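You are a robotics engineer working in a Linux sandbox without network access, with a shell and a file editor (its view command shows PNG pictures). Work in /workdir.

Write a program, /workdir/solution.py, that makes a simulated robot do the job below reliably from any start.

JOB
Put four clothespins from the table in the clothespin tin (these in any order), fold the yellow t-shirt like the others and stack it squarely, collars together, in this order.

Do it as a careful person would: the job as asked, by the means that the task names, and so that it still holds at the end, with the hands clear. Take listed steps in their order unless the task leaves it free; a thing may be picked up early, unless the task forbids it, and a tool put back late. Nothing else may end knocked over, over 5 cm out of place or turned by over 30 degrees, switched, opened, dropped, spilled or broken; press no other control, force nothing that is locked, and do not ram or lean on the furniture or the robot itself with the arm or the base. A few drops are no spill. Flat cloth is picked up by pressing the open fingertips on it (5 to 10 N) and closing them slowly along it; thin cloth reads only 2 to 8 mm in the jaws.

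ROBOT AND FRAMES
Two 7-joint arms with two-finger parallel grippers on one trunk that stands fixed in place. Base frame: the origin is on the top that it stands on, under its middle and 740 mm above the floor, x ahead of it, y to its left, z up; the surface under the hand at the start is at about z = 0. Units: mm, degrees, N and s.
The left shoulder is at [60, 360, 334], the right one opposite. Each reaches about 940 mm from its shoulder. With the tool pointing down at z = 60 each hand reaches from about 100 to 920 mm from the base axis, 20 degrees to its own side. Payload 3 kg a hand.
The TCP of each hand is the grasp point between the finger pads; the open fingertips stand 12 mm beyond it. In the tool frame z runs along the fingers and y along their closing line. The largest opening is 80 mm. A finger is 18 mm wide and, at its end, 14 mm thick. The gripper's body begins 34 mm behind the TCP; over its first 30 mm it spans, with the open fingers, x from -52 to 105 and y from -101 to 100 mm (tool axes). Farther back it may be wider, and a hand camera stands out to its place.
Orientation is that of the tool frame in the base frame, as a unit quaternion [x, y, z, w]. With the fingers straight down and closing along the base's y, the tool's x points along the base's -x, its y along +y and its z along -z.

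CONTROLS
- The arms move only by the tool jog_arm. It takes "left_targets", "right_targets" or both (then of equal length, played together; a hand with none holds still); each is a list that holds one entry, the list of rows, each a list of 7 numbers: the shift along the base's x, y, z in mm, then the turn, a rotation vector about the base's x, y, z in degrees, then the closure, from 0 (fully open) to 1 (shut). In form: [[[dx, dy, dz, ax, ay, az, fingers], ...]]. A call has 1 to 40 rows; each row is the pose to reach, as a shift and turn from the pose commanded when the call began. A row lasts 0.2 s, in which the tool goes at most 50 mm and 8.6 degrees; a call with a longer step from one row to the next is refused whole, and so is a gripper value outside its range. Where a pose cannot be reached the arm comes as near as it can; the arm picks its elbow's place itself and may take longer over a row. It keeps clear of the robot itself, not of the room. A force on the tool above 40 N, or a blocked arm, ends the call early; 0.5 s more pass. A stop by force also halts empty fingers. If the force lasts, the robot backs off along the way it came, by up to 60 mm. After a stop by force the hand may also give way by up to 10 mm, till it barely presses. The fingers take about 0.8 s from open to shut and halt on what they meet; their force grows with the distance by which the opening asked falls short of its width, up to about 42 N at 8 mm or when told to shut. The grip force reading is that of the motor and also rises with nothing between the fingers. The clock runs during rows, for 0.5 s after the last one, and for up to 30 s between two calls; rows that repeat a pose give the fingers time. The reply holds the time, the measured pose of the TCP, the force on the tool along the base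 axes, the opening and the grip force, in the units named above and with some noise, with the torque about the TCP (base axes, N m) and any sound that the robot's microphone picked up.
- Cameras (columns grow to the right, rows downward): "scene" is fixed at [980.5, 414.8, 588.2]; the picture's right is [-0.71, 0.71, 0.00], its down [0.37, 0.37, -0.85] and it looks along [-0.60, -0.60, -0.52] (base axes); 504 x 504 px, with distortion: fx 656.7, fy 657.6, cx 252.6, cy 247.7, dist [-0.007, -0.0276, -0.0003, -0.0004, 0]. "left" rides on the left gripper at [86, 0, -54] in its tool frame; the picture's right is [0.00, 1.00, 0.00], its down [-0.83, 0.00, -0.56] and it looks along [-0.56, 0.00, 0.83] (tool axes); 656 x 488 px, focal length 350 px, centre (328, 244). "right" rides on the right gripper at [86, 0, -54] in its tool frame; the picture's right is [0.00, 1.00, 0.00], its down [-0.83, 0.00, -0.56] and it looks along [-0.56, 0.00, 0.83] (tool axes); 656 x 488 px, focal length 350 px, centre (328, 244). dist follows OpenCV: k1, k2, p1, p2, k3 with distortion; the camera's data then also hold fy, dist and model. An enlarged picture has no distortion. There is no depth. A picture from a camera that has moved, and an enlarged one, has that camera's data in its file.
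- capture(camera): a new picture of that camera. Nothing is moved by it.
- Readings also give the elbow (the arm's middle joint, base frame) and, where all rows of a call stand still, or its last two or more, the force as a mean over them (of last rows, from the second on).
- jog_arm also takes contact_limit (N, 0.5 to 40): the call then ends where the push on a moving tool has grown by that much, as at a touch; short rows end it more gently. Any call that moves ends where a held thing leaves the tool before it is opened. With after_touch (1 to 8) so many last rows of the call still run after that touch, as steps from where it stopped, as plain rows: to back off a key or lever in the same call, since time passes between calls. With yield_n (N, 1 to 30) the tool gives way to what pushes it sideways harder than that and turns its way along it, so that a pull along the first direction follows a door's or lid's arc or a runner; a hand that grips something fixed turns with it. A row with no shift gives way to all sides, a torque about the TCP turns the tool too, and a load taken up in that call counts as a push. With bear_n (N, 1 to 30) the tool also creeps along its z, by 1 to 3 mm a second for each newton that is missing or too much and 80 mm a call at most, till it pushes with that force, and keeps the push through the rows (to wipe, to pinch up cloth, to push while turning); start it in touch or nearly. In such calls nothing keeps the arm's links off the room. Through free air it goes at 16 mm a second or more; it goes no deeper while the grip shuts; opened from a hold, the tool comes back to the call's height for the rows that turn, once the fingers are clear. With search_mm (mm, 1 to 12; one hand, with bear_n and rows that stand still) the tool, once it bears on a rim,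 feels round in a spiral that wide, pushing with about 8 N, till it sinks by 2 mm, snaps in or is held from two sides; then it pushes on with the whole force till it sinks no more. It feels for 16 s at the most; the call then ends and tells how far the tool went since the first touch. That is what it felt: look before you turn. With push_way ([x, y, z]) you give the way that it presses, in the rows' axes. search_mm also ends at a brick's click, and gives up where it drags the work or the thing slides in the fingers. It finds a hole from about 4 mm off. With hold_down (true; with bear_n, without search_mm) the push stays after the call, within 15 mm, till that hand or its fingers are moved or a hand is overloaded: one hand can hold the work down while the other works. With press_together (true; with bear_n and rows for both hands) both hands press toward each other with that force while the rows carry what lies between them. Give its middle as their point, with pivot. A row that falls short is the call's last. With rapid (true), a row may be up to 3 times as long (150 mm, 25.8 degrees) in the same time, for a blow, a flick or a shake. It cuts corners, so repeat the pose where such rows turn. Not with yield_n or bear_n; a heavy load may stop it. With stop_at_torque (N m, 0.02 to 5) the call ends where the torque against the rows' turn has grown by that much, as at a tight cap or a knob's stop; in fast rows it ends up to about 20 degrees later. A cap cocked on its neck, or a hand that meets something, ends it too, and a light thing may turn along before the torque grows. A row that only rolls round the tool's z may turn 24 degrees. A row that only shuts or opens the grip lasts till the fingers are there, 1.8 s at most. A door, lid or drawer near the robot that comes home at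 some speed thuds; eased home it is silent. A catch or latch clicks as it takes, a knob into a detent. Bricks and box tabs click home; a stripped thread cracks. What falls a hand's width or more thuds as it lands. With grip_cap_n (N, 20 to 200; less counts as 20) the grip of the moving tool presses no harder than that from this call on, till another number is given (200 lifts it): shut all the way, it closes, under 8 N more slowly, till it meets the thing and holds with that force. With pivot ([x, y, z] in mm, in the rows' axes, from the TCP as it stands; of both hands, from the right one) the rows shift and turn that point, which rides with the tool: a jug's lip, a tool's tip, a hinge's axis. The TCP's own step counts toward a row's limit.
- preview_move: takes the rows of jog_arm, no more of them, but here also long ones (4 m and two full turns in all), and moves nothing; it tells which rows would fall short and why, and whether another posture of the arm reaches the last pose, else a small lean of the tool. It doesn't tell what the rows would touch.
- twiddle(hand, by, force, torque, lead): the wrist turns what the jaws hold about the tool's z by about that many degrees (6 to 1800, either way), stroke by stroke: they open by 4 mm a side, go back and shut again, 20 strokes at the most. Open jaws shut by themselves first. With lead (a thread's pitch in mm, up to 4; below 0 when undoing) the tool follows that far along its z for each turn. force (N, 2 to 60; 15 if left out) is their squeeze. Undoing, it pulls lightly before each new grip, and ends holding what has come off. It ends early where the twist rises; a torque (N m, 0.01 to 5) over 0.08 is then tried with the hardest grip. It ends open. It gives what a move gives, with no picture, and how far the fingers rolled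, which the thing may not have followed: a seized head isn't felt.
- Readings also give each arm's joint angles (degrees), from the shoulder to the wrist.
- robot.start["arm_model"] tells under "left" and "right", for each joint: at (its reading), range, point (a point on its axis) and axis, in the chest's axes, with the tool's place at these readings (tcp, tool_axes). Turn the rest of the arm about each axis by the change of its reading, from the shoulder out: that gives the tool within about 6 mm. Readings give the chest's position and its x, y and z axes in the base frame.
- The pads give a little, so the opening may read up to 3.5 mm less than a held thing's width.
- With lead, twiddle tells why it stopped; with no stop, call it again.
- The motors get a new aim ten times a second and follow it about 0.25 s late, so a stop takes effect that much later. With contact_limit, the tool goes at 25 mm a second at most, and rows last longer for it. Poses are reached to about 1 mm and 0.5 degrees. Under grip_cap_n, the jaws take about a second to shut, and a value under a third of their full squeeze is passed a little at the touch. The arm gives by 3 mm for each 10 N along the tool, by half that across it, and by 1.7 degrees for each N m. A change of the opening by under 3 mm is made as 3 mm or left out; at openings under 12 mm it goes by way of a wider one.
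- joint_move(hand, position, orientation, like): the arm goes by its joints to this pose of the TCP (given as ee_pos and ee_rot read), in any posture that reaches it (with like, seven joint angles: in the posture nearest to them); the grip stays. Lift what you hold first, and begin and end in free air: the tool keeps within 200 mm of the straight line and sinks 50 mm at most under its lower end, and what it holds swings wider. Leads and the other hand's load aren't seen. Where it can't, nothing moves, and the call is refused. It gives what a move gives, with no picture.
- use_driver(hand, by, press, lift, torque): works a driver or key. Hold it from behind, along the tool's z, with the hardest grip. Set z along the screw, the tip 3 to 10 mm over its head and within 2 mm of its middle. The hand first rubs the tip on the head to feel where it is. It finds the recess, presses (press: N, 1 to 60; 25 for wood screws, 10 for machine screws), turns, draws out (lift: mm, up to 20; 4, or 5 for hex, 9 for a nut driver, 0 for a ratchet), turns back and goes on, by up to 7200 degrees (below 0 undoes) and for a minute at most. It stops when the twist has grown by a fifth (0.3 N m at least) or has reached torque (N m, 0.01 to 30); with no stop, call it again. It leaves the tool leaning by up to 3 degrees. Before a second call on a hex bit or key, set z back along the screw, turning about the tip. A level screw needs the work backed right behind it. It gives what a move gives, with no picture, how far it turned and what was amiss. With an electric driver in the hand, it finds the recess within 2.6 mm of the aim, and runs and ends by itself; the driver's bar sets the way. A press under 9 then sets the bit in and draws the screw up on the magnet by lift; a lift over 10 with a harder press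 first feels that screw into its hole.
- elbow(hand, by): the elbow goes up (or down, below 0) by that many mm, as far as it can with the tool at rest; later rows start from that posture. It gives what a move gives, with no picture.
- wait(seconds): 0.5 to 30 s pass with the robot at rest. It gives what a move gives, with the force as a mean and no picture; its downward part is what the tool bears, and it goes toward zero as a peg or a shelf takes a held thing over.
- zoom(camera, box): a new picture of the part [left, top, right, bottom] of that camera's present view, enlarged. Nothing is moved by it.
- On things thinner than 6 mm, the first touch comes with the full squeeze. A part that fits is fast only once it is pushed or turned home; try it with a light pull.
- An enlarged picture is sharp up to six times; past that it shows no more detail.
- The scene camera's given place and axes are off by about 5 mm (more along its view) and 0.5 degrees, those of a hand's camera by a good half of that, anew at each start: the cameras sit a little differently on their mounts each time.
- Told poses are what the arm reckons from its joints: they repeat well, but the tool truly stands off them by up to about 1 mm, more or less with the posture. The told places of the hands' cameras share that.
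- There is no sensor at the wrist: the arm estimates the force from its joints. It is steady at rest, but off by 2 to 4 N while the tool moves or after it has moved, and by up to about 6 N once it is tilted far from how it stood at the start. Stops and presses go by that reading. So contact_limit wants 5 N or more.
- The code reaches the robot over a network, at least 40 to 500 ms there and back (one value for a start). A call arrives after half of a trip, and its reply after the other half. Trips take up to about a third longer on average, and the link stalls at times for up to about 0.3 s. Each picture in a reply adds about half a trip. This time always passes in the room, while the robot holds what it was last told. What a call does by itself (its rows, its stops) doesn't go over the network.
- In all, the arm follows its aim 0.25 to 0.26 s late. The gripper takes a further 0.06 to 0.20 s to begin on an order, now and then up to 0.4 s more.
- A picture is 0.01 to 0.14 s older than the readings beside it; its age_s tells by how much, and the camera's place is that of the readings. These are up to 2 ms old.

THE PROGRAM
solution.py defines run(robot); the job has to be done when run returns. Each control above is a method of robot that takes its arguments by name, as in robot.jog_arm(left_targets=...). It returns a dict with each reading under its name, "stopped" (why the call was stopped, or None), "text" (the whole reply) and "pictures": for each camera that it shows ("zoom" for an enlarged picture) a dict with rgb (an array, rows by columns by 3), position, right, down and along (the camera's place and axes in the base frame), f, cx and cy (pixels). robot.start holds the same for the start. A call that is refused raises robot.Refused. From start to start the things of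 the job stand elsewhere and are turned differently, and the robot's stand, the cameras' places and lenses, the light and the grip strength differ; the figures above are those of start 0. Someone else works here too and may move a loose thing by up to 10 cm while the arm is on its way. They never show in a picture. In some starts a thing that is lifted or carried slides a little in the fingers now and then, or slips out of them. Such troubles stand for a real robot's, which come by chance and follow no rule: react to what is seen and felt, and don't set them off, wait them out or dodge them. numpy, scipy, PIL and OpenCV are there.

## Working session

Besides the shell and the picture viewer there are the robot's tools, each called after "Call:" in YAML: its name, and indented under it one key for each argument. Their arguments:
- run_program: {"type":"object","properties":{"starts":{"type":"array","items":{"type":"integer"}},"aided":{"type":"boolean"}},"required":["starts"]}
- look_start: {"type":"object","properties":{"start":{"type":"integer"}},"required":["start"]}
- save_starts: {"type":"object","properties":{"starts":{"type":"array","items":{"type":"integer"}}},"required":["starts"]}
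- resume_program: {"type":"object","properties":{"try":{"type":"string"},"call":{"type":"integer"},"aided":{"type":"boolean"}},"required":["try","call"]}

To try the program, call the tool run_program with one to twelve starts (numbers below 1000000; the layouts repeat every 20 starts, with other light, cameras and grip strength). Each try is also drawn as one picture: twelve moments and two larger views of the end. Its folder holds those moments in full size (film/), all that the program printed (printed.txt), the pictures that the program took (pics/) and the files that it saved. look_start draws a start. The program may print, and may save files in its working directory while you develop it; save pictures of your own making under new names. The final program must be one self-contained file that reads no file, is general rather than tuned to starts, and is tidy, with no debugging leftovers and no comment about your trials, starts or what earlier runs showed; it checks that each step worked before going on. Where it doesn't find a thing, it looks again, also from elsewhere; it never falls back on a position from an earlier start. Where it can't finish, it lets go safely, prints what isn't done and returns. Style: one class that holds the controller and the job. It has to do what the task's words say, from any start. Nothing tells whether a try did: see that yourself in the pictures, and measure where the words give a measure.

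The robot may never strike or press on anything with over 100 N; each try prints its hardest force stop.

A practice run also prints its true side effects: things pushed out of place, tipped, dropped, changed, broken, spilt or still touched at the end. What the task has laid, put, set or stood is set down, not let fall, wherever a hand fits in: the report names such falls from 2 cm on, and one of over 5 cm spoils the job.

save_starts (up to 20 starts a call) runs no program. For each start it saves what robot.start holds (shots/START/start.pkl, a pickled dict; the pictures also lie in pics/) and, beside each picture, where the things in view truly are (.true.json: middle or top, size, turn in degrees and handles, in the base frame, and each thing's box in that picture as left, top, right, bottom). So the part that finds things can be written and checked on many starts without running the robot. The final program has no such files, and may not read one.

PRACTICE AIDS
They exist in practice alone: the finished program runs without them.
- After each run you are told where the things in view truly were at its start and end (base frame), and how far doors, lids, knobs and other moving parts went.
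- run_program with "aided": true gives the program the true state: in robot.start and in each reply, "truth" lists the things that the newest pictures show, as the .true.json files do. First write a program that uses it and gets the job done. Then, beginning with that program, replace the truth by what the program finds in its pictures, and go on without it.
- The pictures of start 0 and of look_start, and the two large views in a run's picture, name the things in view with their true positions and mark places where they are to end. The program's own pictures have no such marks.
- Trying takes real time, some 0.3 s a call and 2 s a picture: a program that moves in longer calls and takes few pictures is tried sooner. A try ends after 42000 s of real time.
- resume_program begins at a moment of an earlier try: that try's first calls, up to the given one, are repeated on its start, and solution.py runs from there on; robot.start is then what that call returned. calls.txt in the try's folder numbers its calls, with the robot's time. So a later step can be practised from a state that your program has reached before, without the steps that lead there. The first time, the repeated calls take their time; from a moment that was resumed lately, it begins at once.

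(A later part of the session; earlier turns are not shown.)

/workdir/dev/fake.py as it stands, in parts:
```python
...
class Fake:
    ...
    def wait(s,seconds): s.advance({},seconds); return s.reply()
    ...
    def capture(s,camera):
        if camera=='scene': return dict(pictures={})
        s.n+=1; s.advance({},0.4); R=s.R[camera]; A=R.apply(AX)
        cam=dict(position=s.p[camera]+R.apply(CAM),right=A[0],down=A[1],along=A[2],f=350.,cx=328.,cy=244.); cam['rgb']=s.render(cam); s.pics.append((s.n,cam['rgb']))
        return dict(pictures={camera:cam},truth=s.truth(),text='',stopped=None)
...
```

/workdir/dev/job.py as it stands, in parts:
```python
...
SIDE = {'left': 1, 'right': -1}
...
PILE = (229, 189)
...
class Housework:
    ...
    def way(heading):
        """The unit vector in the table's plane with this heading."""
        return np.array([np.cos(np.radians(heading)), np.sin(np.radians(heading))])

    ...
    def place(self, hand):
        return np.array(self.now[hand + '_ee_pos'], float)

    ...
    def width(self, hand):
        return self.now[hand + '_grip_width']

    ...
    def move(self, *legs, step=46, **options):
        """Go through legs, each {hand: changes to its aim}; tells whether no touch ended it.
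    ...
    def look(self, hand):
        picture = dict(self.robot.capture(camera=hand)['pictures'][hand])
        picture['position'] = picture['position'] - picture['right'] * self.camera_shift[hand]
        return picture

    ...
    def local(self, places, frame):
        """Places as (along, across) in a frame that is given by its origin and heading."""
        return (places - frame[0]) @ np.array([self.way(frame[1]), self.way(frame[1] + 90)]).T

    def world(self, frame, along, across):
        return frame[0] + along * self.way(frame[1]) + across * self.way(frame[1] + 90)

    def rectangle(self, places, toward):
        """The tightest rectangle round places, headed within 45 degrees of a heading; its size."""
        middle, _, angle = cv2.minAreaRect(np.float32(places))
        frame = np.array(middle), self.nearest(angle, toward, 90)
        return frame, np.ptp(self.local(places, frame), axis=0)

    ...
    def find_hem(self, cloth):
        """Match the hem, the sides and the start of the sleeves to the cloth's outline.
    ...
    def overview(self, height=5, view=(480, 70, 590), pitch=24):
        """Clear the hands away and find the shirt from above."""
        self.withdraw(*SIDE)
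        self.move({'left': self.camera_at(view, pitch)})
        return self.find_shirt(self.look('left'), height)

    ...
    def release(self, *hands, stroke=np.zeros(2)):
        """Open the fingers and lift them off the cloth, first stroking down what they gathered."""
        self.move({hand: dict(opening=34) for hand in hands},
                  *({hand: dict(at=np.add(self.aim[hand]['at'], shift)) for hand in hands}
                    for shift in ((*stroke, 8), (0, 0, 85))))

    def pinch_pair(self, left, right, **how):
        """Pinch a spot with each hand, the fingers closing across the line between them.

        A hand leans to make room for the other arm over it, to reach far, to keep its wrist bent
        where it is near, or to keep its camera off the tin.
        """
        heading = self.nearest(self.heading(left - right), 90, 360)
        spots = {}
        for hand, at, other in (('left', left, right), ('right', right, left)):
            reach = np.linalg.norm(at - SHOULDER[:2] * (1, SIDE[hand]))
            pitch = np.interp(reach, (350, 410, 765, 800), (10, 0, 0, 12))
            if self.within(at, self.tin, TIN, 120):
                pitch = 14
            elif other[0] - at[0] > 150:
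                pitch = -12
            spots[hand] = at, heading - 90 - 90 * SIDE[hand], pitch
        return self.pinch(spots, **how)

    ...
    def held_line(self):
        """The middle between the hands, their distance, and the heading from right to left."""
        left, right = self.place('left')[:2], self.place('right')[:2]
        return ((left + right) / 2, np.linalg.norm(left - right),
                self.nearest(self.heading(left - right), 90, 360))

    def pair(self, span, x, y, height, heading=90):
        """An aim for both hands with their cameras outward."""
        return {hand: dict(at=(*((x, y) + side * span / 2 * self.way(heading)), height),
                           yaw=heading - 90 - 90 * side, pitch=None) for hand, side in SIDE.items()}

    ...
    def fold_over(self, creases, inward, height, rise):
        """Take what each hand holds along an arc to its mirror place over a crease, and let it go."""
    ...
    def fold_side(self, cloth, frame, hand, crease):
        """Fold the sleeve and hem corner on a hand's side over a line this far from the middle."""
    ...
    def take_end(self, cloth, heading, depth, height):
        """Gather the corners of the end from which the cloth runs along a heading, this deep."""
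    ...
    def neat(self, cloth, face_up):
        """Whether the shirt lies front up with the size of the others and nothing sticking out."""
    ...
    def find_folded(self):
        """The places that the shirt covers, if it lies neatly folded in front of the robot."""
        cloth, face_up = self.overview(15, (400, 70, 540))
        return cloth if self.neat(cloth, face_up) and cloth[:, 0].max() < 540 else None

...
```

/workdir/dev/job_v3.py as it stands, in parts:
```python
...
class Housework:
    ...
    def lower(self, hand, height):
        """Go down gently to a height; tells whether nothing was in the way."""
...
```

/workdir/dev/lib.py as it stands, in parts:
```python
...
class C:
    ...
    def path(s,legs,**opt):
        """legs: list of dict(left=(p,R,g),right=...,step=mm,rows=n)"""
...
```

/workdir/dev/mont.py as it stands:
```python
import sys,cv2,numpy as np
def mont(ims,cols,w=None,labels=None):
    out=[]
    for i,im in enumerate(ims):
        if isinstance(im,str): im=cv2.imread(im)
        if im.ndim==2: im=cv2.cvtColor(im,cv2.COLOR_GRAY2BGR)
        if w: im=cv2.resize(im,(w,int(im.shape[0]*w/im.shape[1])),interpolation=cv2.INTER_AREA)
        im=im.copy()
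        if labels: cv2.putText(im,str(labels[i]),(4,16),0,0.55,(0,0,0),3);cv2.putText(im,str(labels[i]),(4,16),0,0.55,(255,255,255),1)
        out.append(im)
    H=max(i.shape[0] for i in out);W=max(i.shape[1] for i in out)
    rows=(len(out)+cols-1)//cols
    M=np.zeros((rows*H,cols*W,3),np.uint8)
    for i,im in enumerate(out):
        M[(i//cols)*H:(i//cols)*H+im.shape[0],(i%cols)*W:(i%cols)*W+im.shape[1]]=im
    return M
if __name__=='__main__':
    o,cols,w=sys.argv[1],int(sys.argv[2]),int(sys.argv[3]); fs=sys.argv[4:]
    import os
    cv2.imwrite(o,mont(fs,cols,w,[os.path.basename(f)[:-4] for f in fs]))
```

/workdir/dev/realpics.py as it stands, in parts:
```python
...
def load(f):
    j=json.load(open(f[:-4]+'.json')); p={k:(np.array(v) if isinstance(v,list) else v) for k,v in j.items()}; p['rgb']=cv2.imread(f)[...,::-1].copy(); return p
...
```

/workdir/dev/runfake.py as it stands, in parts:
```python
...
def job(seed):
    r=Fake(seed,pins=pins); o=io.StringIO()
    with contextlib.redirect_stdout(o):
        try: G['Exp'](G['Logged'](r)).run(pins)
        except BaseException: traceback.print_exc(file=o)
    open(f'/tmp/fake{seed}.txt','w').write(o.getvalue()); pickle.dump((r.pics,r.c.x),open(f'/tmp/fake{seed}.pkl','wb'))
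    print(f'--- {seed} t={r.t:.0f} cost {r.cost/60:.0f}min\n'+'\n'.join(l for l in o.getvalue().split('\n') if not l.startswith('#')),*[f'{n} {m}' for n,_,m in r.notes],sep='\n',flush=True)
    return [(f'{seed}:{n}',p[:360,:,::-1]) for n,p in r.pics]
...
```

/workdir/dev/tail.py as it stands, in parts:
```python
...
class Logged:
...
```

View /tmp/a.png

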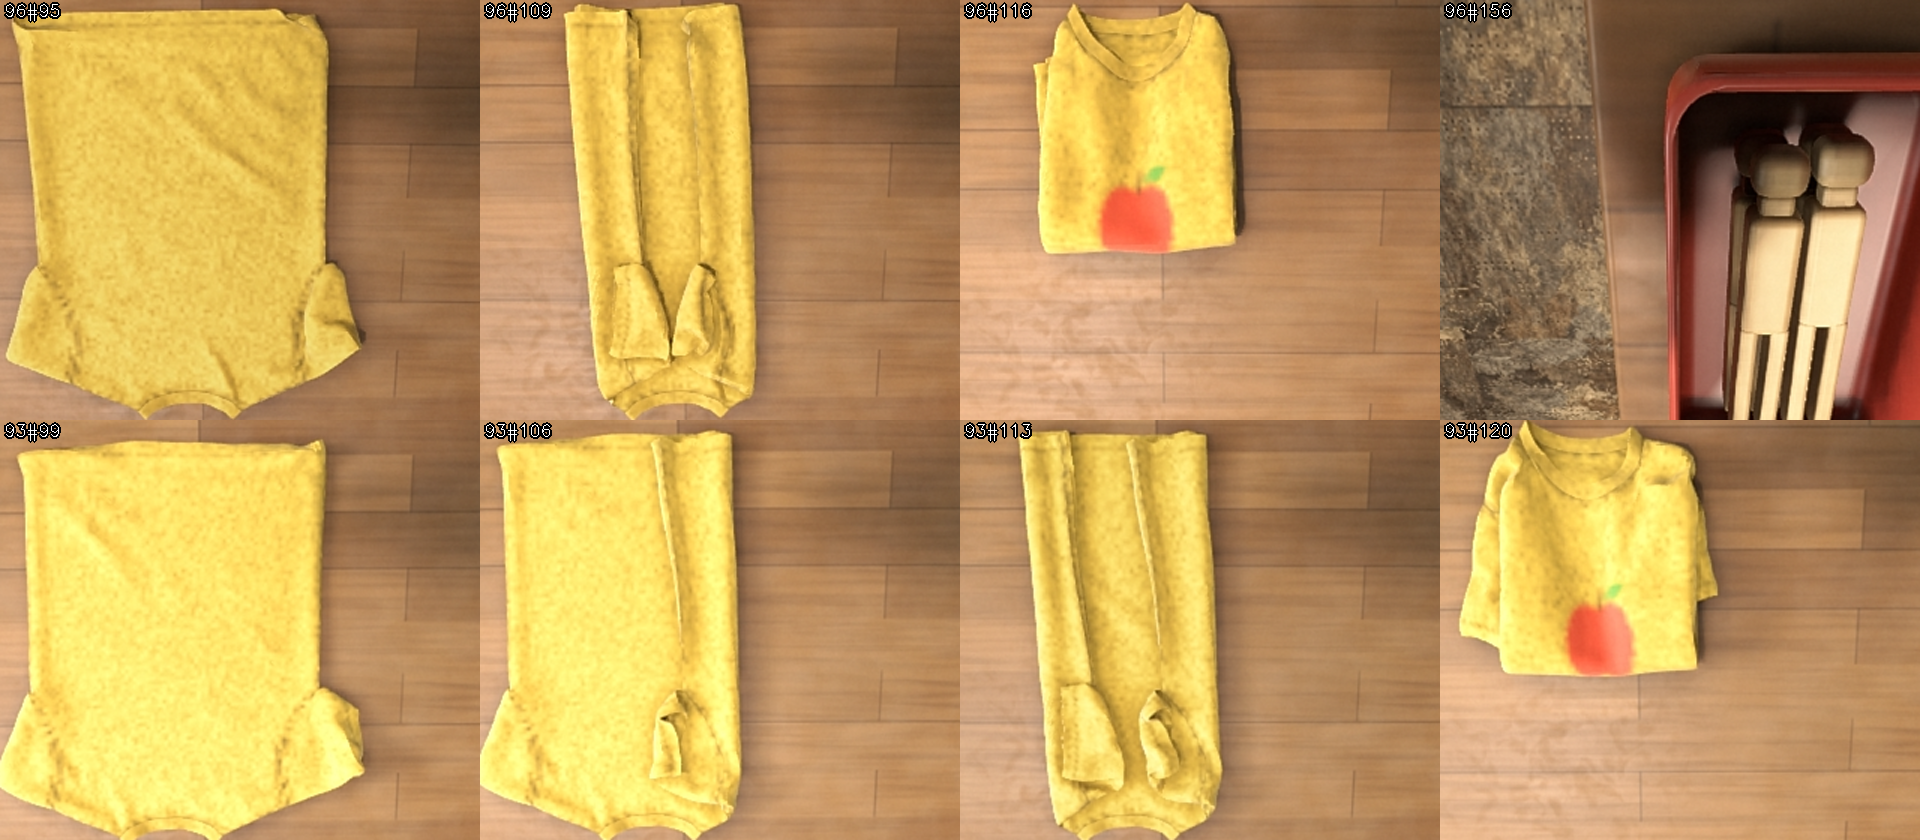

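```bash
cd /workdir; cp solution.py dev/solution_run013.py; cp dev/job.py dev/job_v4.py
sed -n 110,116p runs/013_start93/calls.txt | cut -c1-150
cat > dev/exp11.py <<'E'


class Exp(Housework):
    def __init__(self, robot):
        sys.path.insert(0, '/workdir/dev')
        from realpics import load
        first = {hand: load(f'/workdir/runs/013_start93/pics/000_{hand}.png') for hand in SIDE}
        robot.start = dict(robot.start, pictures=first)
        if 'left_ee_pos' not in robot.start: robot.start = dict(robot.wait(seconds=0.5), pictures=first)
        super().__init__(robot)
        for hand in SIDE: self.aim[hand]['opening'] = float(round(self.width(hand)))
        self.tin = np.array([365., -347]), 0

    def find_shirt(self, *a):
        cloth, up = super().find_shirt(*a); fr, size = self.rectangle(cloth, 180)
        print('SHIRT up', up, 'rect', fr[0], round(float(fr[1])), size, round(len(cloth) * 4 / size.prod(), 2), 'neat', self.neat(cloth, up)); return cloth, up

    def snap(self):
        self.robot.capture(camera='scene')

    def low_fold(self, cloth, frame, H=75, depth=38):
        collar = self.local(cloth, frame)[:, 0].max()
        depth = self.take_end(cloth, frame[1] + 180, depth, 5)
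        crease = self.world(frame, collar - PILE[0] + 3 - depth / 2, 0); inward = -self.way(frame[1])
        start = {hand: self.place(hand) for hand in SIDE}

        def at(share, z):
            return {hand: dict(at=(*(start[hand][:2] + inward * 2 * share * ((crease - start[hand][:2]) @ inward)), z)) for hand in SIDE}
        self.move(at(0.04, 50), at(0.14, H), at(0.5, H + 10), step=36); self.snap()
        self.move(at(0.8, H + 10), step=36); self.snap()
        self.move(at(0.94, H - 10), at(1, 34), step=36)
        self.release(*SIDE, stroke=35 * inward)
        self.find_folded(); self.snap()

    def run(self):
        try:
            cloth = self.find_shirt(self.look('left'), 8)[0]
            frame = np.array([268., -6]), 2.
            self.trial(cloth, frame)
        except Exception:
            import traceback; traceback.print_exc(file=sys.stdout)

    trial = low_fold


def run(robot):
    Exp(Logged(robot)).run()
E
cat dev/job.py dev/tail.py dev/exp11.py > solution.py; python3 -c "import ast;ast.parse(open('solution.py').read())"; cat dev/runfake.py; cat dev/realpics.py
```

```text
110 286.7 s jog_arm
111 289.8 s jog_arm
112 292.6 s jog_arm
113 292.9 s capture
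114 297.3 s jog_arm
115 300.2 s jog_arm
116 305.6 s jog_arm
import sys,io,contextlib,traceback,pickle;sys.path.insert(0,'/workdir/dev')
import cv2; cv2.setNumThreads(1)
from fake import *
from mont import mont
from multiprocessing import Pool
src=''.join(open(f'/workdir/dev/{f}.py').read() for f in ('job','tail',sys.argv[1]))
open('/tmp/fakesol.py','w').write(src); G={}; exec(compile(src,'/tmp/fakesol.py','exec'),G)
pins=len(sys.argv)>3
def job(seed):
    r=Fake(seed,pins=pins); o=io.StringIO()
    with contextlib.redirect_stdout(o):
        try: G['Exp'](G['Logged'](r)).run(pins)
        except BaseException: traceback.print_exc(file=o)
    open(f'/tmp/fake{seed}.txt','w').write(o.getvalue()); pickle.dump((r.pics,r.c.x),open(f'/tmp/fake{seed}.pkl','wb'))
    print(f'--- {seed} t={r.t:.0f} cost {r.cost/60:.0f}min\n'+'\n'.join(l for l in o.getvalue().split('\n') if not l.startswith('#')),*[f'{n} {m}' for n,_,m in r.notes],sep='\n',flush=True)
    return [(f'{seed}:{n}',p[:360,:,::-1]) for n,p in r.pics]
with Pool(2) as p: R=sum(p.map(job,eval(sys.argv[2]),1),[])
cv2.imwrite('/tmp/a.png',mont([p for n,p in R],6,320,[n for n,p in R]))
import sys,json,glob,pickle,cv2,numpy as np;sys.path.insert(0,'/workdir/dev')
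def load(f):
    j=json.load(open(f[:-4]+'.json')); p={k:(np.array(v) if isinstance(v,list) else v) for k,v in j.items()}; p['rgb']=cv2.imread(f)[...,::-1].copy(); return p
class R:
    def __init__(s,k=0): s.start=pickle.load(open(f'/workdir/shots/{k}/start.pkl','rb'))
```

```bash
cd /workdir; python3 - <<'E'
s=open('dev/exp11.py').read()
s=s.replace("    def run(self):\n","""    roll = 0

    def orientation(self, hand, at, yaw, pitch):
        return Rotation.from_rotvec([0, self.roll, 0], degrees=True) * super().orientation(hand, at, yaw, pitch)

    def hem_fold(self, cloth, frame, tilt=7, depth=46):
        collar = self.local(cloth, frame)[:, 0].max()
        self.take_end(cloth, frame[1], 26, 5)
        self.fold_over(dict.fromkeys(SIDE, self.world(frame, collar - 226, 0)), self.way(frame[1]), 36, 0.85)
        cloth = self.overview(12, (520, 70, 540), 20)[0]; self.snap()
        near = self.local(cloth, frame)[:, 0].min()
        self.roll = tilt
        self.take_end(cloth, frame[1] + 180, depth, 14)
        self.roll = 0
        middle, span, facing = self.held_line()
        L = self.local(middle, frame)[0] - near; print('L', L)
        self.move(*(self.pair(span, *self.world(frame, near + L * np.cos(a), 0), 22 + L * np.sin(a), facing) for a in np.radians([15, 35, 55, 75, 90])),
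                  self.pair(span, *self.world(frame, near, 0), L + 90, facing), step=36)
        self.snap()
        self.move(self.pair(span, 600, 60, L + 90, 90), step=36)
        self.move(*(self.pair(span, 600 - (L + 15) * np.cos(a), 60, 26 + (L - 8) * np.sin(a), 90) for a in np.radians([88, 75, 55, 35, 15, 0])), step=30)
        self.release(*SIDE, stroke=-35 * self.way(0))
        self.overview(15, (470, 70, 540)); self.snap()

    def run(self):
""")
open('dev/exp11.py','w').write(s)
open('dev/exp12.py','w').write(s.replace("        super().__init__(robot)\n","        super().__init__(robot)\n").replace("        robot.start = dict(robot.start, pictures=first)\n","")+'''

Exp11 = Exp


class Exp(Exp11):
    def snap(self): pass
    def run(self, pins):
        r = self.robot.r
        U = r.c.UV; r.c.x[:, :2] = self.local(U[:, 1::-1], (0, 0)) + (272, 0); r.c.x[:, 2] = 4.5 - U[:, 2] * 1.6; r.awake = 0.5
        cloth = self.overview()[0]; frame = self.find_hem(cloth)[0]
        for hand in SIDE: cloth = self.fold_side(cloth, frame, hand, 94)
        (self.hem_fold if r.seed % 2 else self.low_fold)(cloth, frame)
''')
E
export OMP_NUM_THREADS=1; rm -f /tmp/a.png; python3 dev/runfake.py exp12 "[2,3]"; tail -22 /tmp/fake3.txt | cut -c1-220
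```

```text
--- 2 t=63 cost 11min
SHIRT up False rect [485.   0.] 180 [422. 476.] 0.7 neat False
SHIRT up False rect [482. -80.] 181 [421. 315.] 0.76 neat False
SHIRT up False rect [478.  -2.] 180 [420. 160.] 0.95 neat False
SHIRT up True rect [284.   7.] 180 [248. 258.] 0.73 neat False

--- 3 t=86 cost 15min
SHIRT up False rect [484.   1.] 180 [420. 478.] 0.7 neat False
SHIRT up False rect [482. -78.] 180 [420. 316.] 0.77 neat False
SHIRT up False rect [480.   1.] 180 [420. 162.] 0.96 neat False
SHIRT up True rect [601.  -0.] 179 [210. 173.] 0.96 neat True
L 164.5
SHIRT up False rect [398.  57.] 180 [204. 194.] 0.89 neat False

18 gap 18 [306.  99. 108.] [306. -91. 108.]
19 gap -27 [279.  77.  16.] [279. -69.  16.]
20 gap -27 [300.  77.  45.] [300. -69.  45.]
21 gap -27 [634.  77.  36.] [634. -69.  36.]
#16 overview jog_arm real0 t=42.0 9r  L[537.  70. 506.] w34.0 F[0 0 0] j[0 0 0 0 0 0 0]  
#17 overview capture real0 own [[276, 0, 17], [274, 17, 19], [549, -1, 10], [569, -5, 42]] neck [675.0, -2.0, 1.0] open 0 {}
SHIRT up False rect [480.   1.] 180 [420. 162.] 0.96 neat False
#18 pinch jog_arm real0 t=47.1 20r  L[279.  77.  25.] w34.0 F[0 0 0] j[0 0 0 0 0 0 0] R[279. -69.  25.] w34.0 F[0 0 0] j[0 0 0 0 0 0 0]  
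#19 pinch jog_arm real1 t=50.9 11r {'bear_n': 8} L[294.  77.  16.] w2.5 F[0 0 0] j[0 0 0 0 0 0 0] R[294. -69.  16.] w2.5 F[0 0 0] j[0 0 0 0 0 0 0]  
#20 fold_over jog_arm real4 t=54.8 16r  L[634.  77.  36.] w2.5 F[0 0 0] j[0 0 0 0 0 0 0] R[634. -69.  36.] w2.5 F[0 0 0] j[0 0 0 0 0 0 0]  
#21 release jog_arm real1 t=56.8 4r  L[634.  77. 121.] w34.0 F[0 0 0] j[0 0 0 0 0 0 0] R[634. -69. 121.] w34.0 F[0 0 0] j[0 0 0 0 0 0 0]  
#22 withdraw jog_arm real0 t=59.3 9r  L[480. 380. 270.] w34.0 F[0 0 0] j[0 0 0 0 0 0 0] R[ 480. -380.  270.] w34.0 F[0 0 0] j[0 0 0 0 0 0 0]  
#23 overview jog_arm real0 t=61.8 9r  L[582.  70. 460.] w34.0 F[0 0 0] j[0 0 0 0 0 0 0]  
#24 overview capture real0 own [[704, -25, 1], [699, 23, 1], [567, -4, 10], [587, -7, 36]] neck [680.0, -1.0, 1.0] open 0 {}
SHIRT up True rect [601.  -0.] 179 [210. 173.] 0.96 neat True
#25 pinch jog_arm real0 t=66.5 18r  L[685.  71.  34.] w54.0 F[0 0 0] j[0 0 0 0 0 0 0] R[685. -75.  34.] w54.0 F[0 0 0] j[0 0 0 0 0 0 0]  
#26 pinch jog_arm real1 t=70.3 11r {'bear_n': 8} L[660.  71.  18.] w2.5 F[0 0 0] j[0 0 0 0 0 0 0] R[660. -75.  19.] w2.5 F[0 0 0] j[0 0 0 0 0 0 0]  
L 164.5
#27 hem_fold jog_arm real3 t=73.4 12r  L[496.  73. 254.] w2.5 F[0 0 0] j[0 0 0 0 0 0 0] R[496. -73. 254.] w2.5 F[0 0 0] j[0 0 0 0 0 0 0]  
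#28 hem_fold jog_arm real1 t=74.9 4r  L[600. 133. 254.] w2.5 F[0 0 0] j[0 0 0 0 0 0 0] R[600. -13. 254.] w2.5 F[0 0 0] j[0 0 0 0 0 0 0]  
#29 hem_fold jog_arm real3 t=78.4 14r  L[420. 133.  26.] w2.5 F[0 0 0] j[0 0 0 0 0 0 0] R[420. -13.  26.] w2.5 F[0 0 0] j[0 0 0 0 0 0 0]  
#30 release jog_arm real1 t=80.4 4r  L[420. 133. 111.] w34.0 F[0 0 0] j[0 0 0 0 0 0 0] R[420. -13. 111.] w34.0 F[0 0 0] j[0 0 0 0 0 0 0]  
#31 withdraw jog_arm real0 t=82.9 9r  L[480. 380. 270.] w34.0 F[0 0 0] j[0 0 0 0 0 0 0] R[ 480. -380.  270.] w34.0 F[0 0 0] j[0 0 0 0 0 0 0]  
#32 overview jog_arm real0 t=85.2 8r  L[527.  70. 456.] w34.0 F[0 0 0] j[0 0 0 0 0 0 0]  
#33 overview capture real0 own [[384, 41, 30], [384, 67, 32], [467, 61, 17], [424, 29, 6]] neck [395.0, 73.0, 48.0] open 0 {}
SHIRT up False rect [398.  57.] 180 [204. 194.] 0.89 neat False
```

```bash
cd /workdir; python3 - <<'E'
s=open('dev/job.py').read()
s=s.replace("            pitch = np.interp(reach, (350, 410, 765, 800), (10, 0, 0, 12))\n","            pitch = np.interp(reach, (350, 410, 765, 800), (10, 0, 0, 12)) * (np.linalg.norm(at - other) > 200)\n")
open('dev/job.py','w').write(s)
E
export OMP_NUM_THREADS=1; rm -f /tmp/a.png; python3 dev/runfake.py exp12 "[3]"; cat dev/job.py dev/tail.py dev/exp11.py > solution.py
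```

```text
--- 3 t=85 cost 15min
SHIRT up False rect [484.   1.] 180 [420. 478.] 0.7 neat False
SHIRT up False rect [482. -78.] 180 [420. 316.] 0.77 neat False
SHIRT up False rect [480.   1.] 180 [420. 162.] 0.96 neat False
SHIRT up True rect [602.   1.] 180 [212. 178.] 0.94 neat True
L 165.5
SHIRT up False rect [408.  69.] 178 [153. 207.] 0.86 neat False
```

Call:
resume_program:
  try: "013_start93"
  call: 113

```text
start 93: the program ran to its end; ended at 316 s after 13 calls; force stops 0; side effects: pin tin was pushed out of place; picture: runs/014_start93/film.png
truly, at the start (base frame, mm): clothespin middle [531.0, -223.0, 8.0], turned 98.0 degrees; pin tin top [439.0, -245.0, 4.0], turned 94.0 degrees; clothespin middle [623.0, -217.0, 8.0], turned -4.0 degrees; clothespin middle [655.0, -178.0, 8.0], turned 2.0 degrees; clothespin middle [555.0, -65.0, 8.0], turned 1.0 degrees; yellow t-shirt middle [489.0, 167.0, 34.0], its own corners (two of the hem, then the upper outer ends) [[558.0, 167.0, 2.0], [501.0, 167.0, 1.0], [460.0, 260.0, 1.0], [548.0, 85.0, 5.0]], the middle of its top edge [398.0, 172.0, 2.0], 21% lying open; clothespin tin middle [439.0, -245.0, 25.0], turned 94.0 degrees
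truly, at the end (base frame, mm): clothespin middle [360.0, -355.0, 12.0], turned 0.0 degrees; pin tin top [361.0, -345.0, 4.0], turned 0.0 degrees; clothespin middle [362.0, -337.0, 12.0], turned -1.0 degrees; clothespin middle [362.0, -354.0, 28.0], turned -1.0 degrees; clothespin middle [365.0, -331.0, 28.0], turned -5.0 degrees; yellow t-shirt middle [347.0, -6.0, 14.0], its own corners (two of the hem, then the upper outer ends) [[255.0, -69.0, 10.0], [257.0, 9.0, 9.0], [312.0, 0.0, 5.0], [386.0, -60.0, 9.0]], the middle of its top edge [244.0, -21.0, 6.0], 28% lying open; clothespin tin middle [361.0, -345.0, 25.0], turned 0.0 degrees
#1 run capture real2 
SHIRT up False rect [481.  -6.] 182 [441. 198.] 0.94 neat False
#2 pinch jog_arm real21 t=297.7 17r  L[671.  73.  24.] w44.7 F[ 0. -1.  2.] j[  8.  50.  19.  94. -22.  40. -46.] R[685. -73.  25.] w46.7 F[-0. -1. -1.] j[ 20.  49.   5.  92.  -7.  39. -67.]  
#3 pinch jog_arm real64 t=301.2 11r {'bear_n': 8} L[652.  72.  17.] w4.3 F[2. 0. 7.] j[  9.  48.  18.  99. -23.  37. -45.] R[667. -74.  16.] w3.2 F[ 2. -0.  7.] j[ 20.  48.   6.  96.  -7.  36. -66.]  
#4 low_fold jog_arm real50 t=303.9 9r  L[452.  65.  81.] w2.9 F[ 0. -2.  1.] j[  9.  20.  25. 138. -20.  26. -33.] R[456. -82.  80.] w2.9 F[ 0. -1.  0.] j[ 24.  18.  10. 140.  -8.  23. -55.]  
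#5 snap capture real5 
#6 low_fold jog_arm real29 t=305.7 4r  L[336.  61.  85.] w2.9 F[ 0. -1.  0.] j[ 13.  10.  30. 154. -17.  18. -24.] R[336. -86.  85.] w2.6 F[1. 1. 0.] j[ 29.   6.  14. 158.  -6.  16. -46.]  
#7 snap capture real5 
#8 low_fold jog_arm real32 t=307.5 4r  L[256.  58.  34.] w3.2 F[-1. -1.  0.] j[ 34.  16.  14. 159. -38.   6.   1.] R[251. -88.  34.] w2.9 F[ 1. -1.  1.] j[ 46.  14.   3. 164. -22.   2. -25.]  
#9 release jog_arm real43 t=309.8 4r  L[256.  58. 119.] w34.2 F[ 0.  0. -0.] j[ 14.  -6.  46. 163.  13.  22. -37.] R[251. -88. 119.] w33.9 F[ 1.  1. -2.] j[ 42.  -9.  15. 168.   7.  20. -46.]  
#10 withdraw jog_arm real12 t=313.3 10r  L[480. 380. 270.] w34.2 F[ 1.  0. -1.] j[-13. -18.  10. 147.   4.  50. -66.] R[ 480. -379.  270.] w33.9 F[1. 0. 1.] j[  9. -18. -12. 147.  -4.  50. -59.]  
#11 overview jog_arm real7 t=315.6 8r  L[456.  70. 456.] w34.2 F[ 1. -1. -2.] j[ -4.   1.  35.  97.  12. 103.  32.]  
#12 overview capture real2 
SHIRT up True rect [338.  -9.] 183 [220. 203.] 0.91 neat True
#13 snap capture real2
```

```bash
cd /workdir; ls runs | tail -3; ls runs/014_start93/pics; rm -f /tmp/a.png; python3 dev/mont.py /tmp/a.png 3 640 $(ls runs/014_start93/pics/*.png | grep -v 000_)
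```

```text
013_start93
013_start96
014_start93
146_left.json
146_left.png
147_left.json
147_left.png
152_scene.json
152_scene.png
154_scene.json
154_scene.png
159_left.json
159_left.png
160_scene.json
160_scene.png
```

View /tmp/a.png

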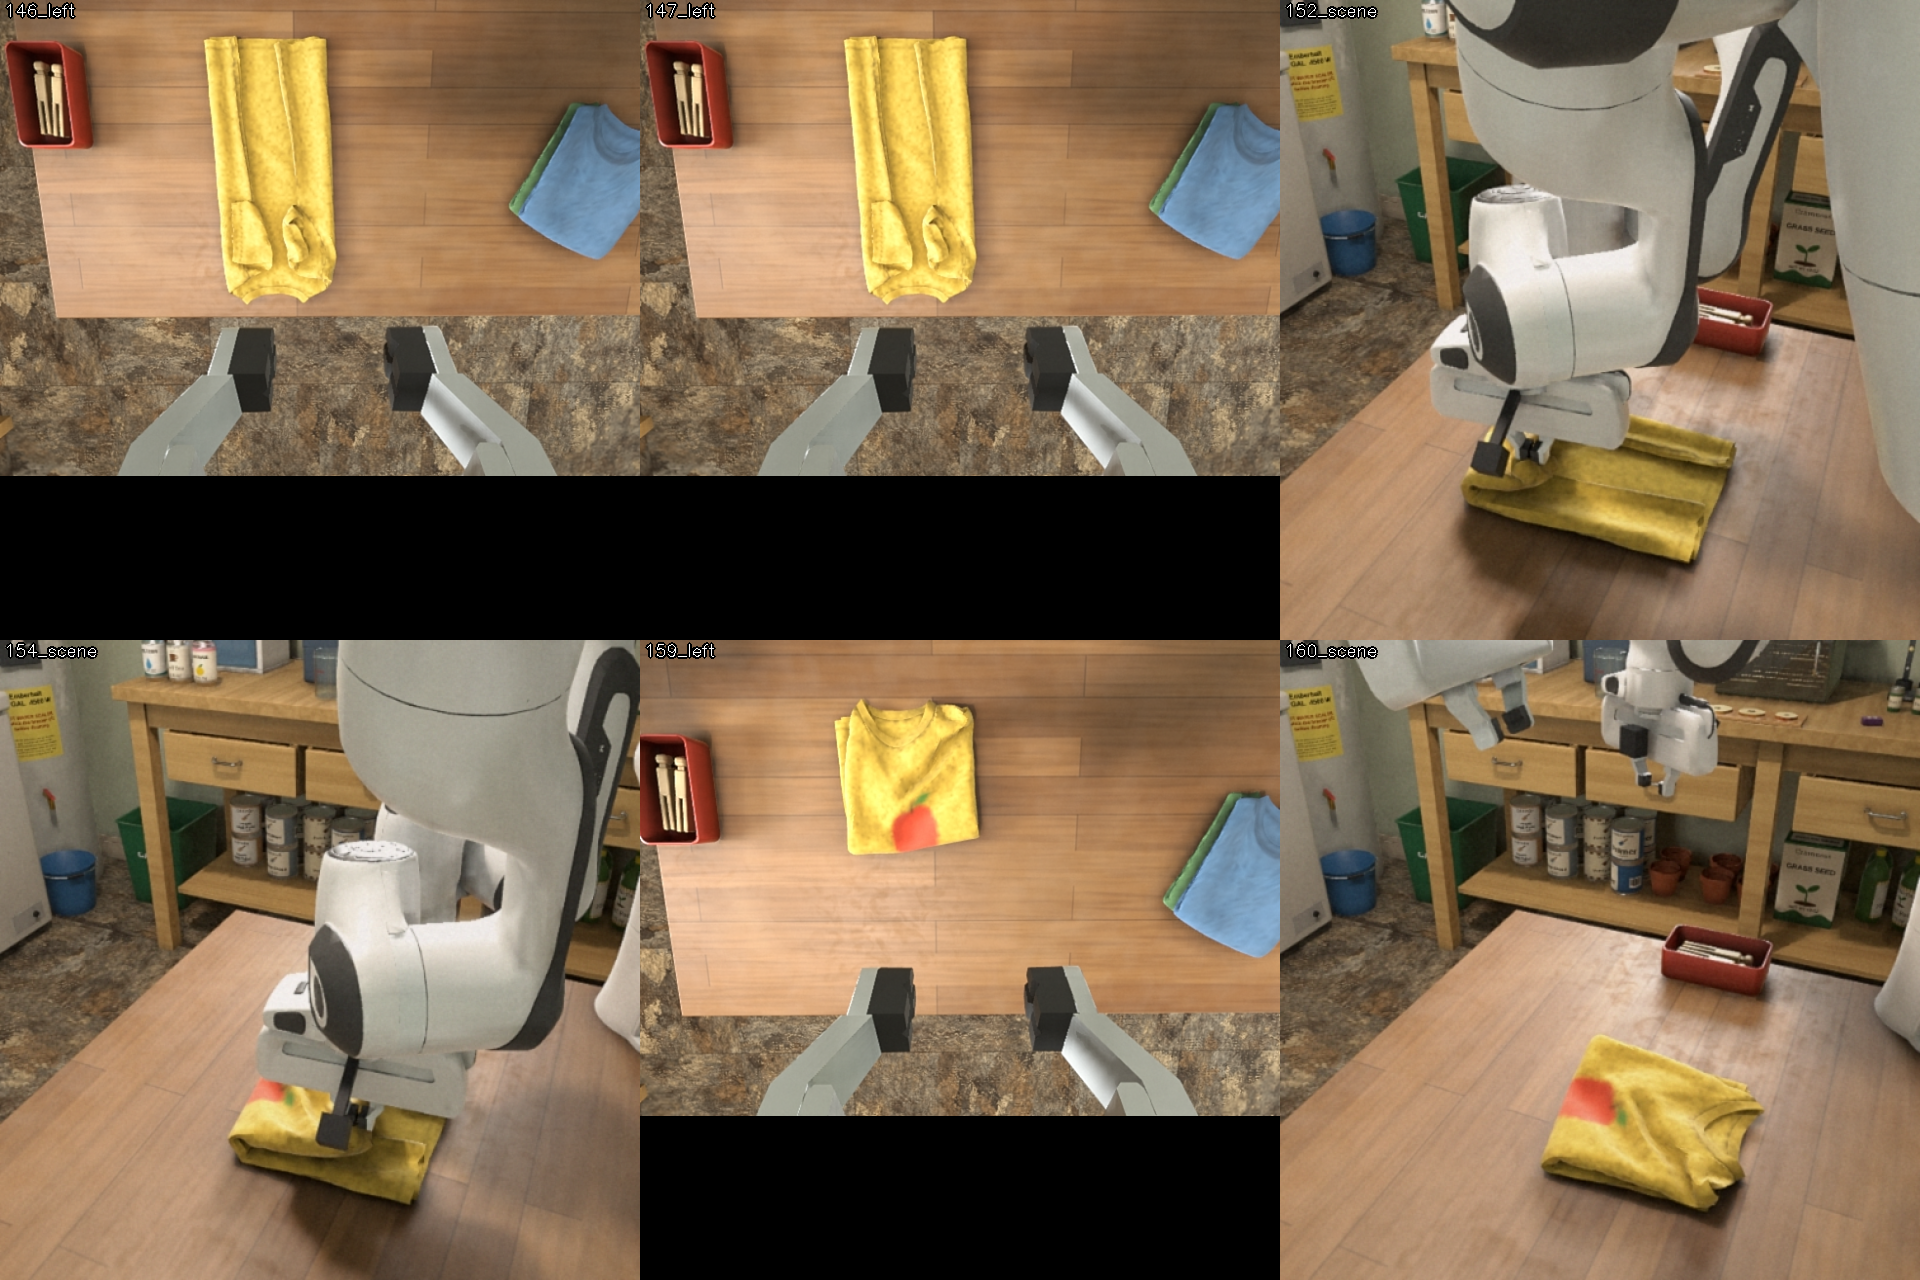

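```bash
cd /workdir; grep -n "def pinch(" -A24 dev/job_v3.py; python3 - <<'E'
import re,glob
for run in sorted(glob.glob('runs/01[23]_*')):
    L=[l for l in open(run+'/printed.txt') if l.startswith('#')]
    t=0; out=[]
    for l in L:
        m=re.search(r't=([\d.]+)',l)
        if not m: continue
        t1=float(m.group(1))
        if 'bear_n' in l:
            w=re.findall(r' w([\d.]+)',l); out.append('%s:%.0fs%s%s'%(l.split()[0][1:],t1-t,'/'.join(['']+w),'!' if 'force' in l.lower().split('j[')[-1] else ''))
        t=t1
    print(run[5:],' '.join(out))
E
```

```text
606:    def pinch(self, spots, height=0, opening=36, toward=np.zeros(2)):
607-        """Pinch up cloth at {hand: (place, yaw, pitch)}; tells whether every hand holds some.
608-
609-        With a direction given, the finger on that side stands still and the other one gathers.
610-        """
611-        def over(height, apart=0, least=0):
612-            return {hand: dict(at=(max(at[0], least), at[1] + apart * SIDE[hand], height), yaw=yaw,
613-                               pitch=pitch, opening=opening) for hand, (at, yaw, pitch) in spots.items()}
614-
615-        legs = [over(height + 85), over(height + TIP + 8)]
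616-        if len(spots) == 2 and min(self.place(hand)[2] for hand in SIDE) > 200:
617-            legs.insert(0, over(200, max(0, 280 + spots['right'][0][1] - spots['left'][0][1]), 440))
618-        self.move(*legs)
619-        gaps = [opening, *np.linspace(opening, 12, 5)[1:], 0]
620-        rows = [[*(toward * (opening - max(gap, 5)) / 2 + 0.2 * (i % 2)), 0, 0, 0, 0, 1 - gap / 80]
621-                for i, gap in enumerate(gaps)]
622-        self.jog({hand: rows for hand in spots}, bear_n=7)
623-        for hand in spots:
624-            self.aim[hand].update(at=self.place(hand), opening=0)
625-        if min(map(self.width, spots)) > 0.3:
626-            return True
627-        self.release(*spots)
628-        return False
629-
630-    def release(self, *hands, stroke=np.zeros(2)):
012_start60 62:3s/4.3 66:3s/5.3 71:4s/3.0 76:3s/3.6 86:8s/4.0/4.3 95:8s/3.0/3.6 105:8s/4.3/4.0 114:13s/2.3/3.3 123:8s/4.6/3.3 132:4s/2.6/2.3 143:14s/3.6/4.6 151:12s/4.0/4.3 159:2s/4.0/3.0 166:2s/3.0/4.0 173:2s/1.7/1.7 202:7s/2.3 206:7s/4.0 211:3s/5.0 216:7s/8.2 221:4s/4.0 231:8s/4.6/3.3
012_start61 62:3s/4.0 66:3s/2.1 71:4s/3.4 81:13s/4.4/3.8 92:8s/3.4/3.4 100:2s/3.6/2.9 107:2s/3.1/3.4 114:2s/0.4/2.1 131:2s/3.8/0.0 134:2s/4.0/0.0
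012_start64 66:4s/4.0 70:12s/3.8 75:8s/3.1 85:12s/4.0/3.8 95:9s/4.2/3.6 103:2s/4.2/3.1 110:2s/4.0/4.0 117:2s/1.9/0.0 120:2s/1.9/0.0 134:4s/3.1 138:3s/5.2 143:7s/3.4 148:3s/4.0 158:4s/4.0/3.4 168:3s/2.9/2.3 177:2s/3.8/2.5 184:2s/2.5/4.2 191:2s/2.1/0.0 194:2s/1.9/1.9 211:2s/5.0/3.8 223:3s/2.1
012_start67 62:8s/4.1 66:3s/6.4 71:7s/3.2 76:8s/4.6 87:4s/3.8/4.6 96:8s/4.6/2.9 104:9s/4.3/3.8 114:8s/4.6/3.8 125:5s/4.9/4.9 133:2s/4.1/3.5 140:2s/2.9/3.8 147:2s/1.4/2.3 164:2s/7.2/7.0 176:2s/7.2
012_start69 62:7s/4.2 66:2s/3.5 71:4s/4.0 82:5s/4.0/3.5 92:13s/3.8/2.5 100:2s/3.8/1.5 115:8s/2.5/3.2 124:2s/4.8/2.2 131:2s/2.8/3.0 138:2s/0.0/0.0 141:2s/2.0/1.8
012_start72 62:7s/4.0 66:7s/3.3 71:4s/3.3 76:8s/2.6 86:13s/5.0/3.6 98:3s/5.3 102:4s/5.0 107:9s/3.6 112:5s/2.3 122:17s/2.3/3.6 132:14s/4.0/2.3 141:8s/3.0/3.3 152:13s/2.6/1.7 164:4s/5.0 168:9s/4.0 173:8s/4.3 178:8s/4.3 183:3s/3.6 195:4s/4.0 199:4s/4.0 204:7s/4.3 213:9s/4.3/4.0 223:8s/4.0/4.0
013_start82 67:4s/4.1 71:8s/3.2 76:8s/3.8 81:3s/3.8 92:8s/5.2/5.2 103:3s/4.9 107:8s/3.8 112:3s/7.8 121:8s/6.4/8.7 133:8s/7.0 137:4s/3.8 142:8s/3.8 152:9s/4.9/4.1 163:6s/4.1/3.2! 172:4s/5.2/4.6 181:3s/4.1/3.2 188:3s/3.2/3.8 195:3s/3.2/2.6 216:3s/6.1/7.5 230:4s/2.3 261:8s/6.4 265:8s/4.6 270:8s/4.1 280:8s/2.0/4.3 289:8s/3.8/3.2 298:8s/3.2/4.9 306:8s/3.8/4.9
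013_start83 74:8s/3.0 78:7s/3.7 83:7s/3.7 88:4s/3.7 98:8s/3.7/4.1 107:4s/3.7/3.5 116:2s/2.8/2.8 123:2s/3.0/5.1 130:3s/3.5/3.2 141:3s/5.3 145:8s/3.7 150:2s/3.7 155:8s/4.4 165:7s/3.9/5.1 174:3s/3.7/2.8 182:3s/2.8/3.0 189:3s/3.2/3.5 196:3s/3.0/3.0 208:8s/3.9 212:4s/3.7 217:4s/3.9 227:8s/4.4/3.9 237:8s/3.5/4.6! 245:2s/4.8/3.0 252:2s/3.5/3.5 259:3s/4.1/0.0 262:3s/2.3/1.8 273:7s/2.5 277:3s/3.9 282:8s/4.4 292:8s/5.1/3.9 302:3s/3.9/3.7 310:3s/2.5/3.0 317:3s/3.0/4.6 324:3s/5.3/0.0 327:3s/3.5/2.8 339:2s/4.1 343:3s/4.8 348:6s/5.3
013_start85 
013_start88 66:8s/4.8 70:4s/4.8 75:8s/3.7 80:4s/4.8 90:8s/4.8/6.1 100:3s/4.1 104:8s/6.5 109:8s/4.8 114:4s/5.1 125:8s/4.1/6.5 134:8s/3.7/4.1 145:2s/28.9/28.9! 156:2s/24.1/23.8! 170:2s/3.7 174:8s/3.4 179:2s/3.7 184:7s/4.1 194:8s/4.4/4.8 203:8s/4.4/4.1 212:4s/4.8/4.1 222:3s/4.1/3.7 229:2s/3.1/5.1 236:3s/3.1/4.8 258:3s/8.2/7.8
013_start93 59:9s/4.1 63:8s/8.1 68:4s/2.9 73:8s/4.3 84:10s/3.8/4.9 93:9s/4.1/4.3 101:2s/4.1/3.8 108:3s/2.9/2.9 115:3s/2.3/2.6 127:3s/3.8 131:5s/5.2 136:4s/4.9 141:3s/4.6 151:13s/4.6/4.3 164:8s/4.6 168:8s/3.8 173:3s/5.2 183:12s/4.6/5.2 192:8s/3.5/8.1 203:9s/4.3/4.1 212:2s/3.8/3.2 219:2s/3.2/3.8 226:3s/3.5/3.5 238:2s/17.1 250:4s/4.3 254:8s/4.1 259:9s/4.9 268:9s/6.4/4.1 278:8s/4.1/3.5! 286:2s/4.3/2.9 293:3s/2.9/4.1 300:3s/4.1/2.9 313:7s/4.6
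013_start96 59:7s/4.8 63:3s/3.5 68:8s/4.3 77:5s/3.2/3.1 88:12s/4.0/3.5 97:2s/4.5/2.6 104:3s/4.2/3.6 111:3s/3.2/2.0 130:3s/8.1/7.2
```

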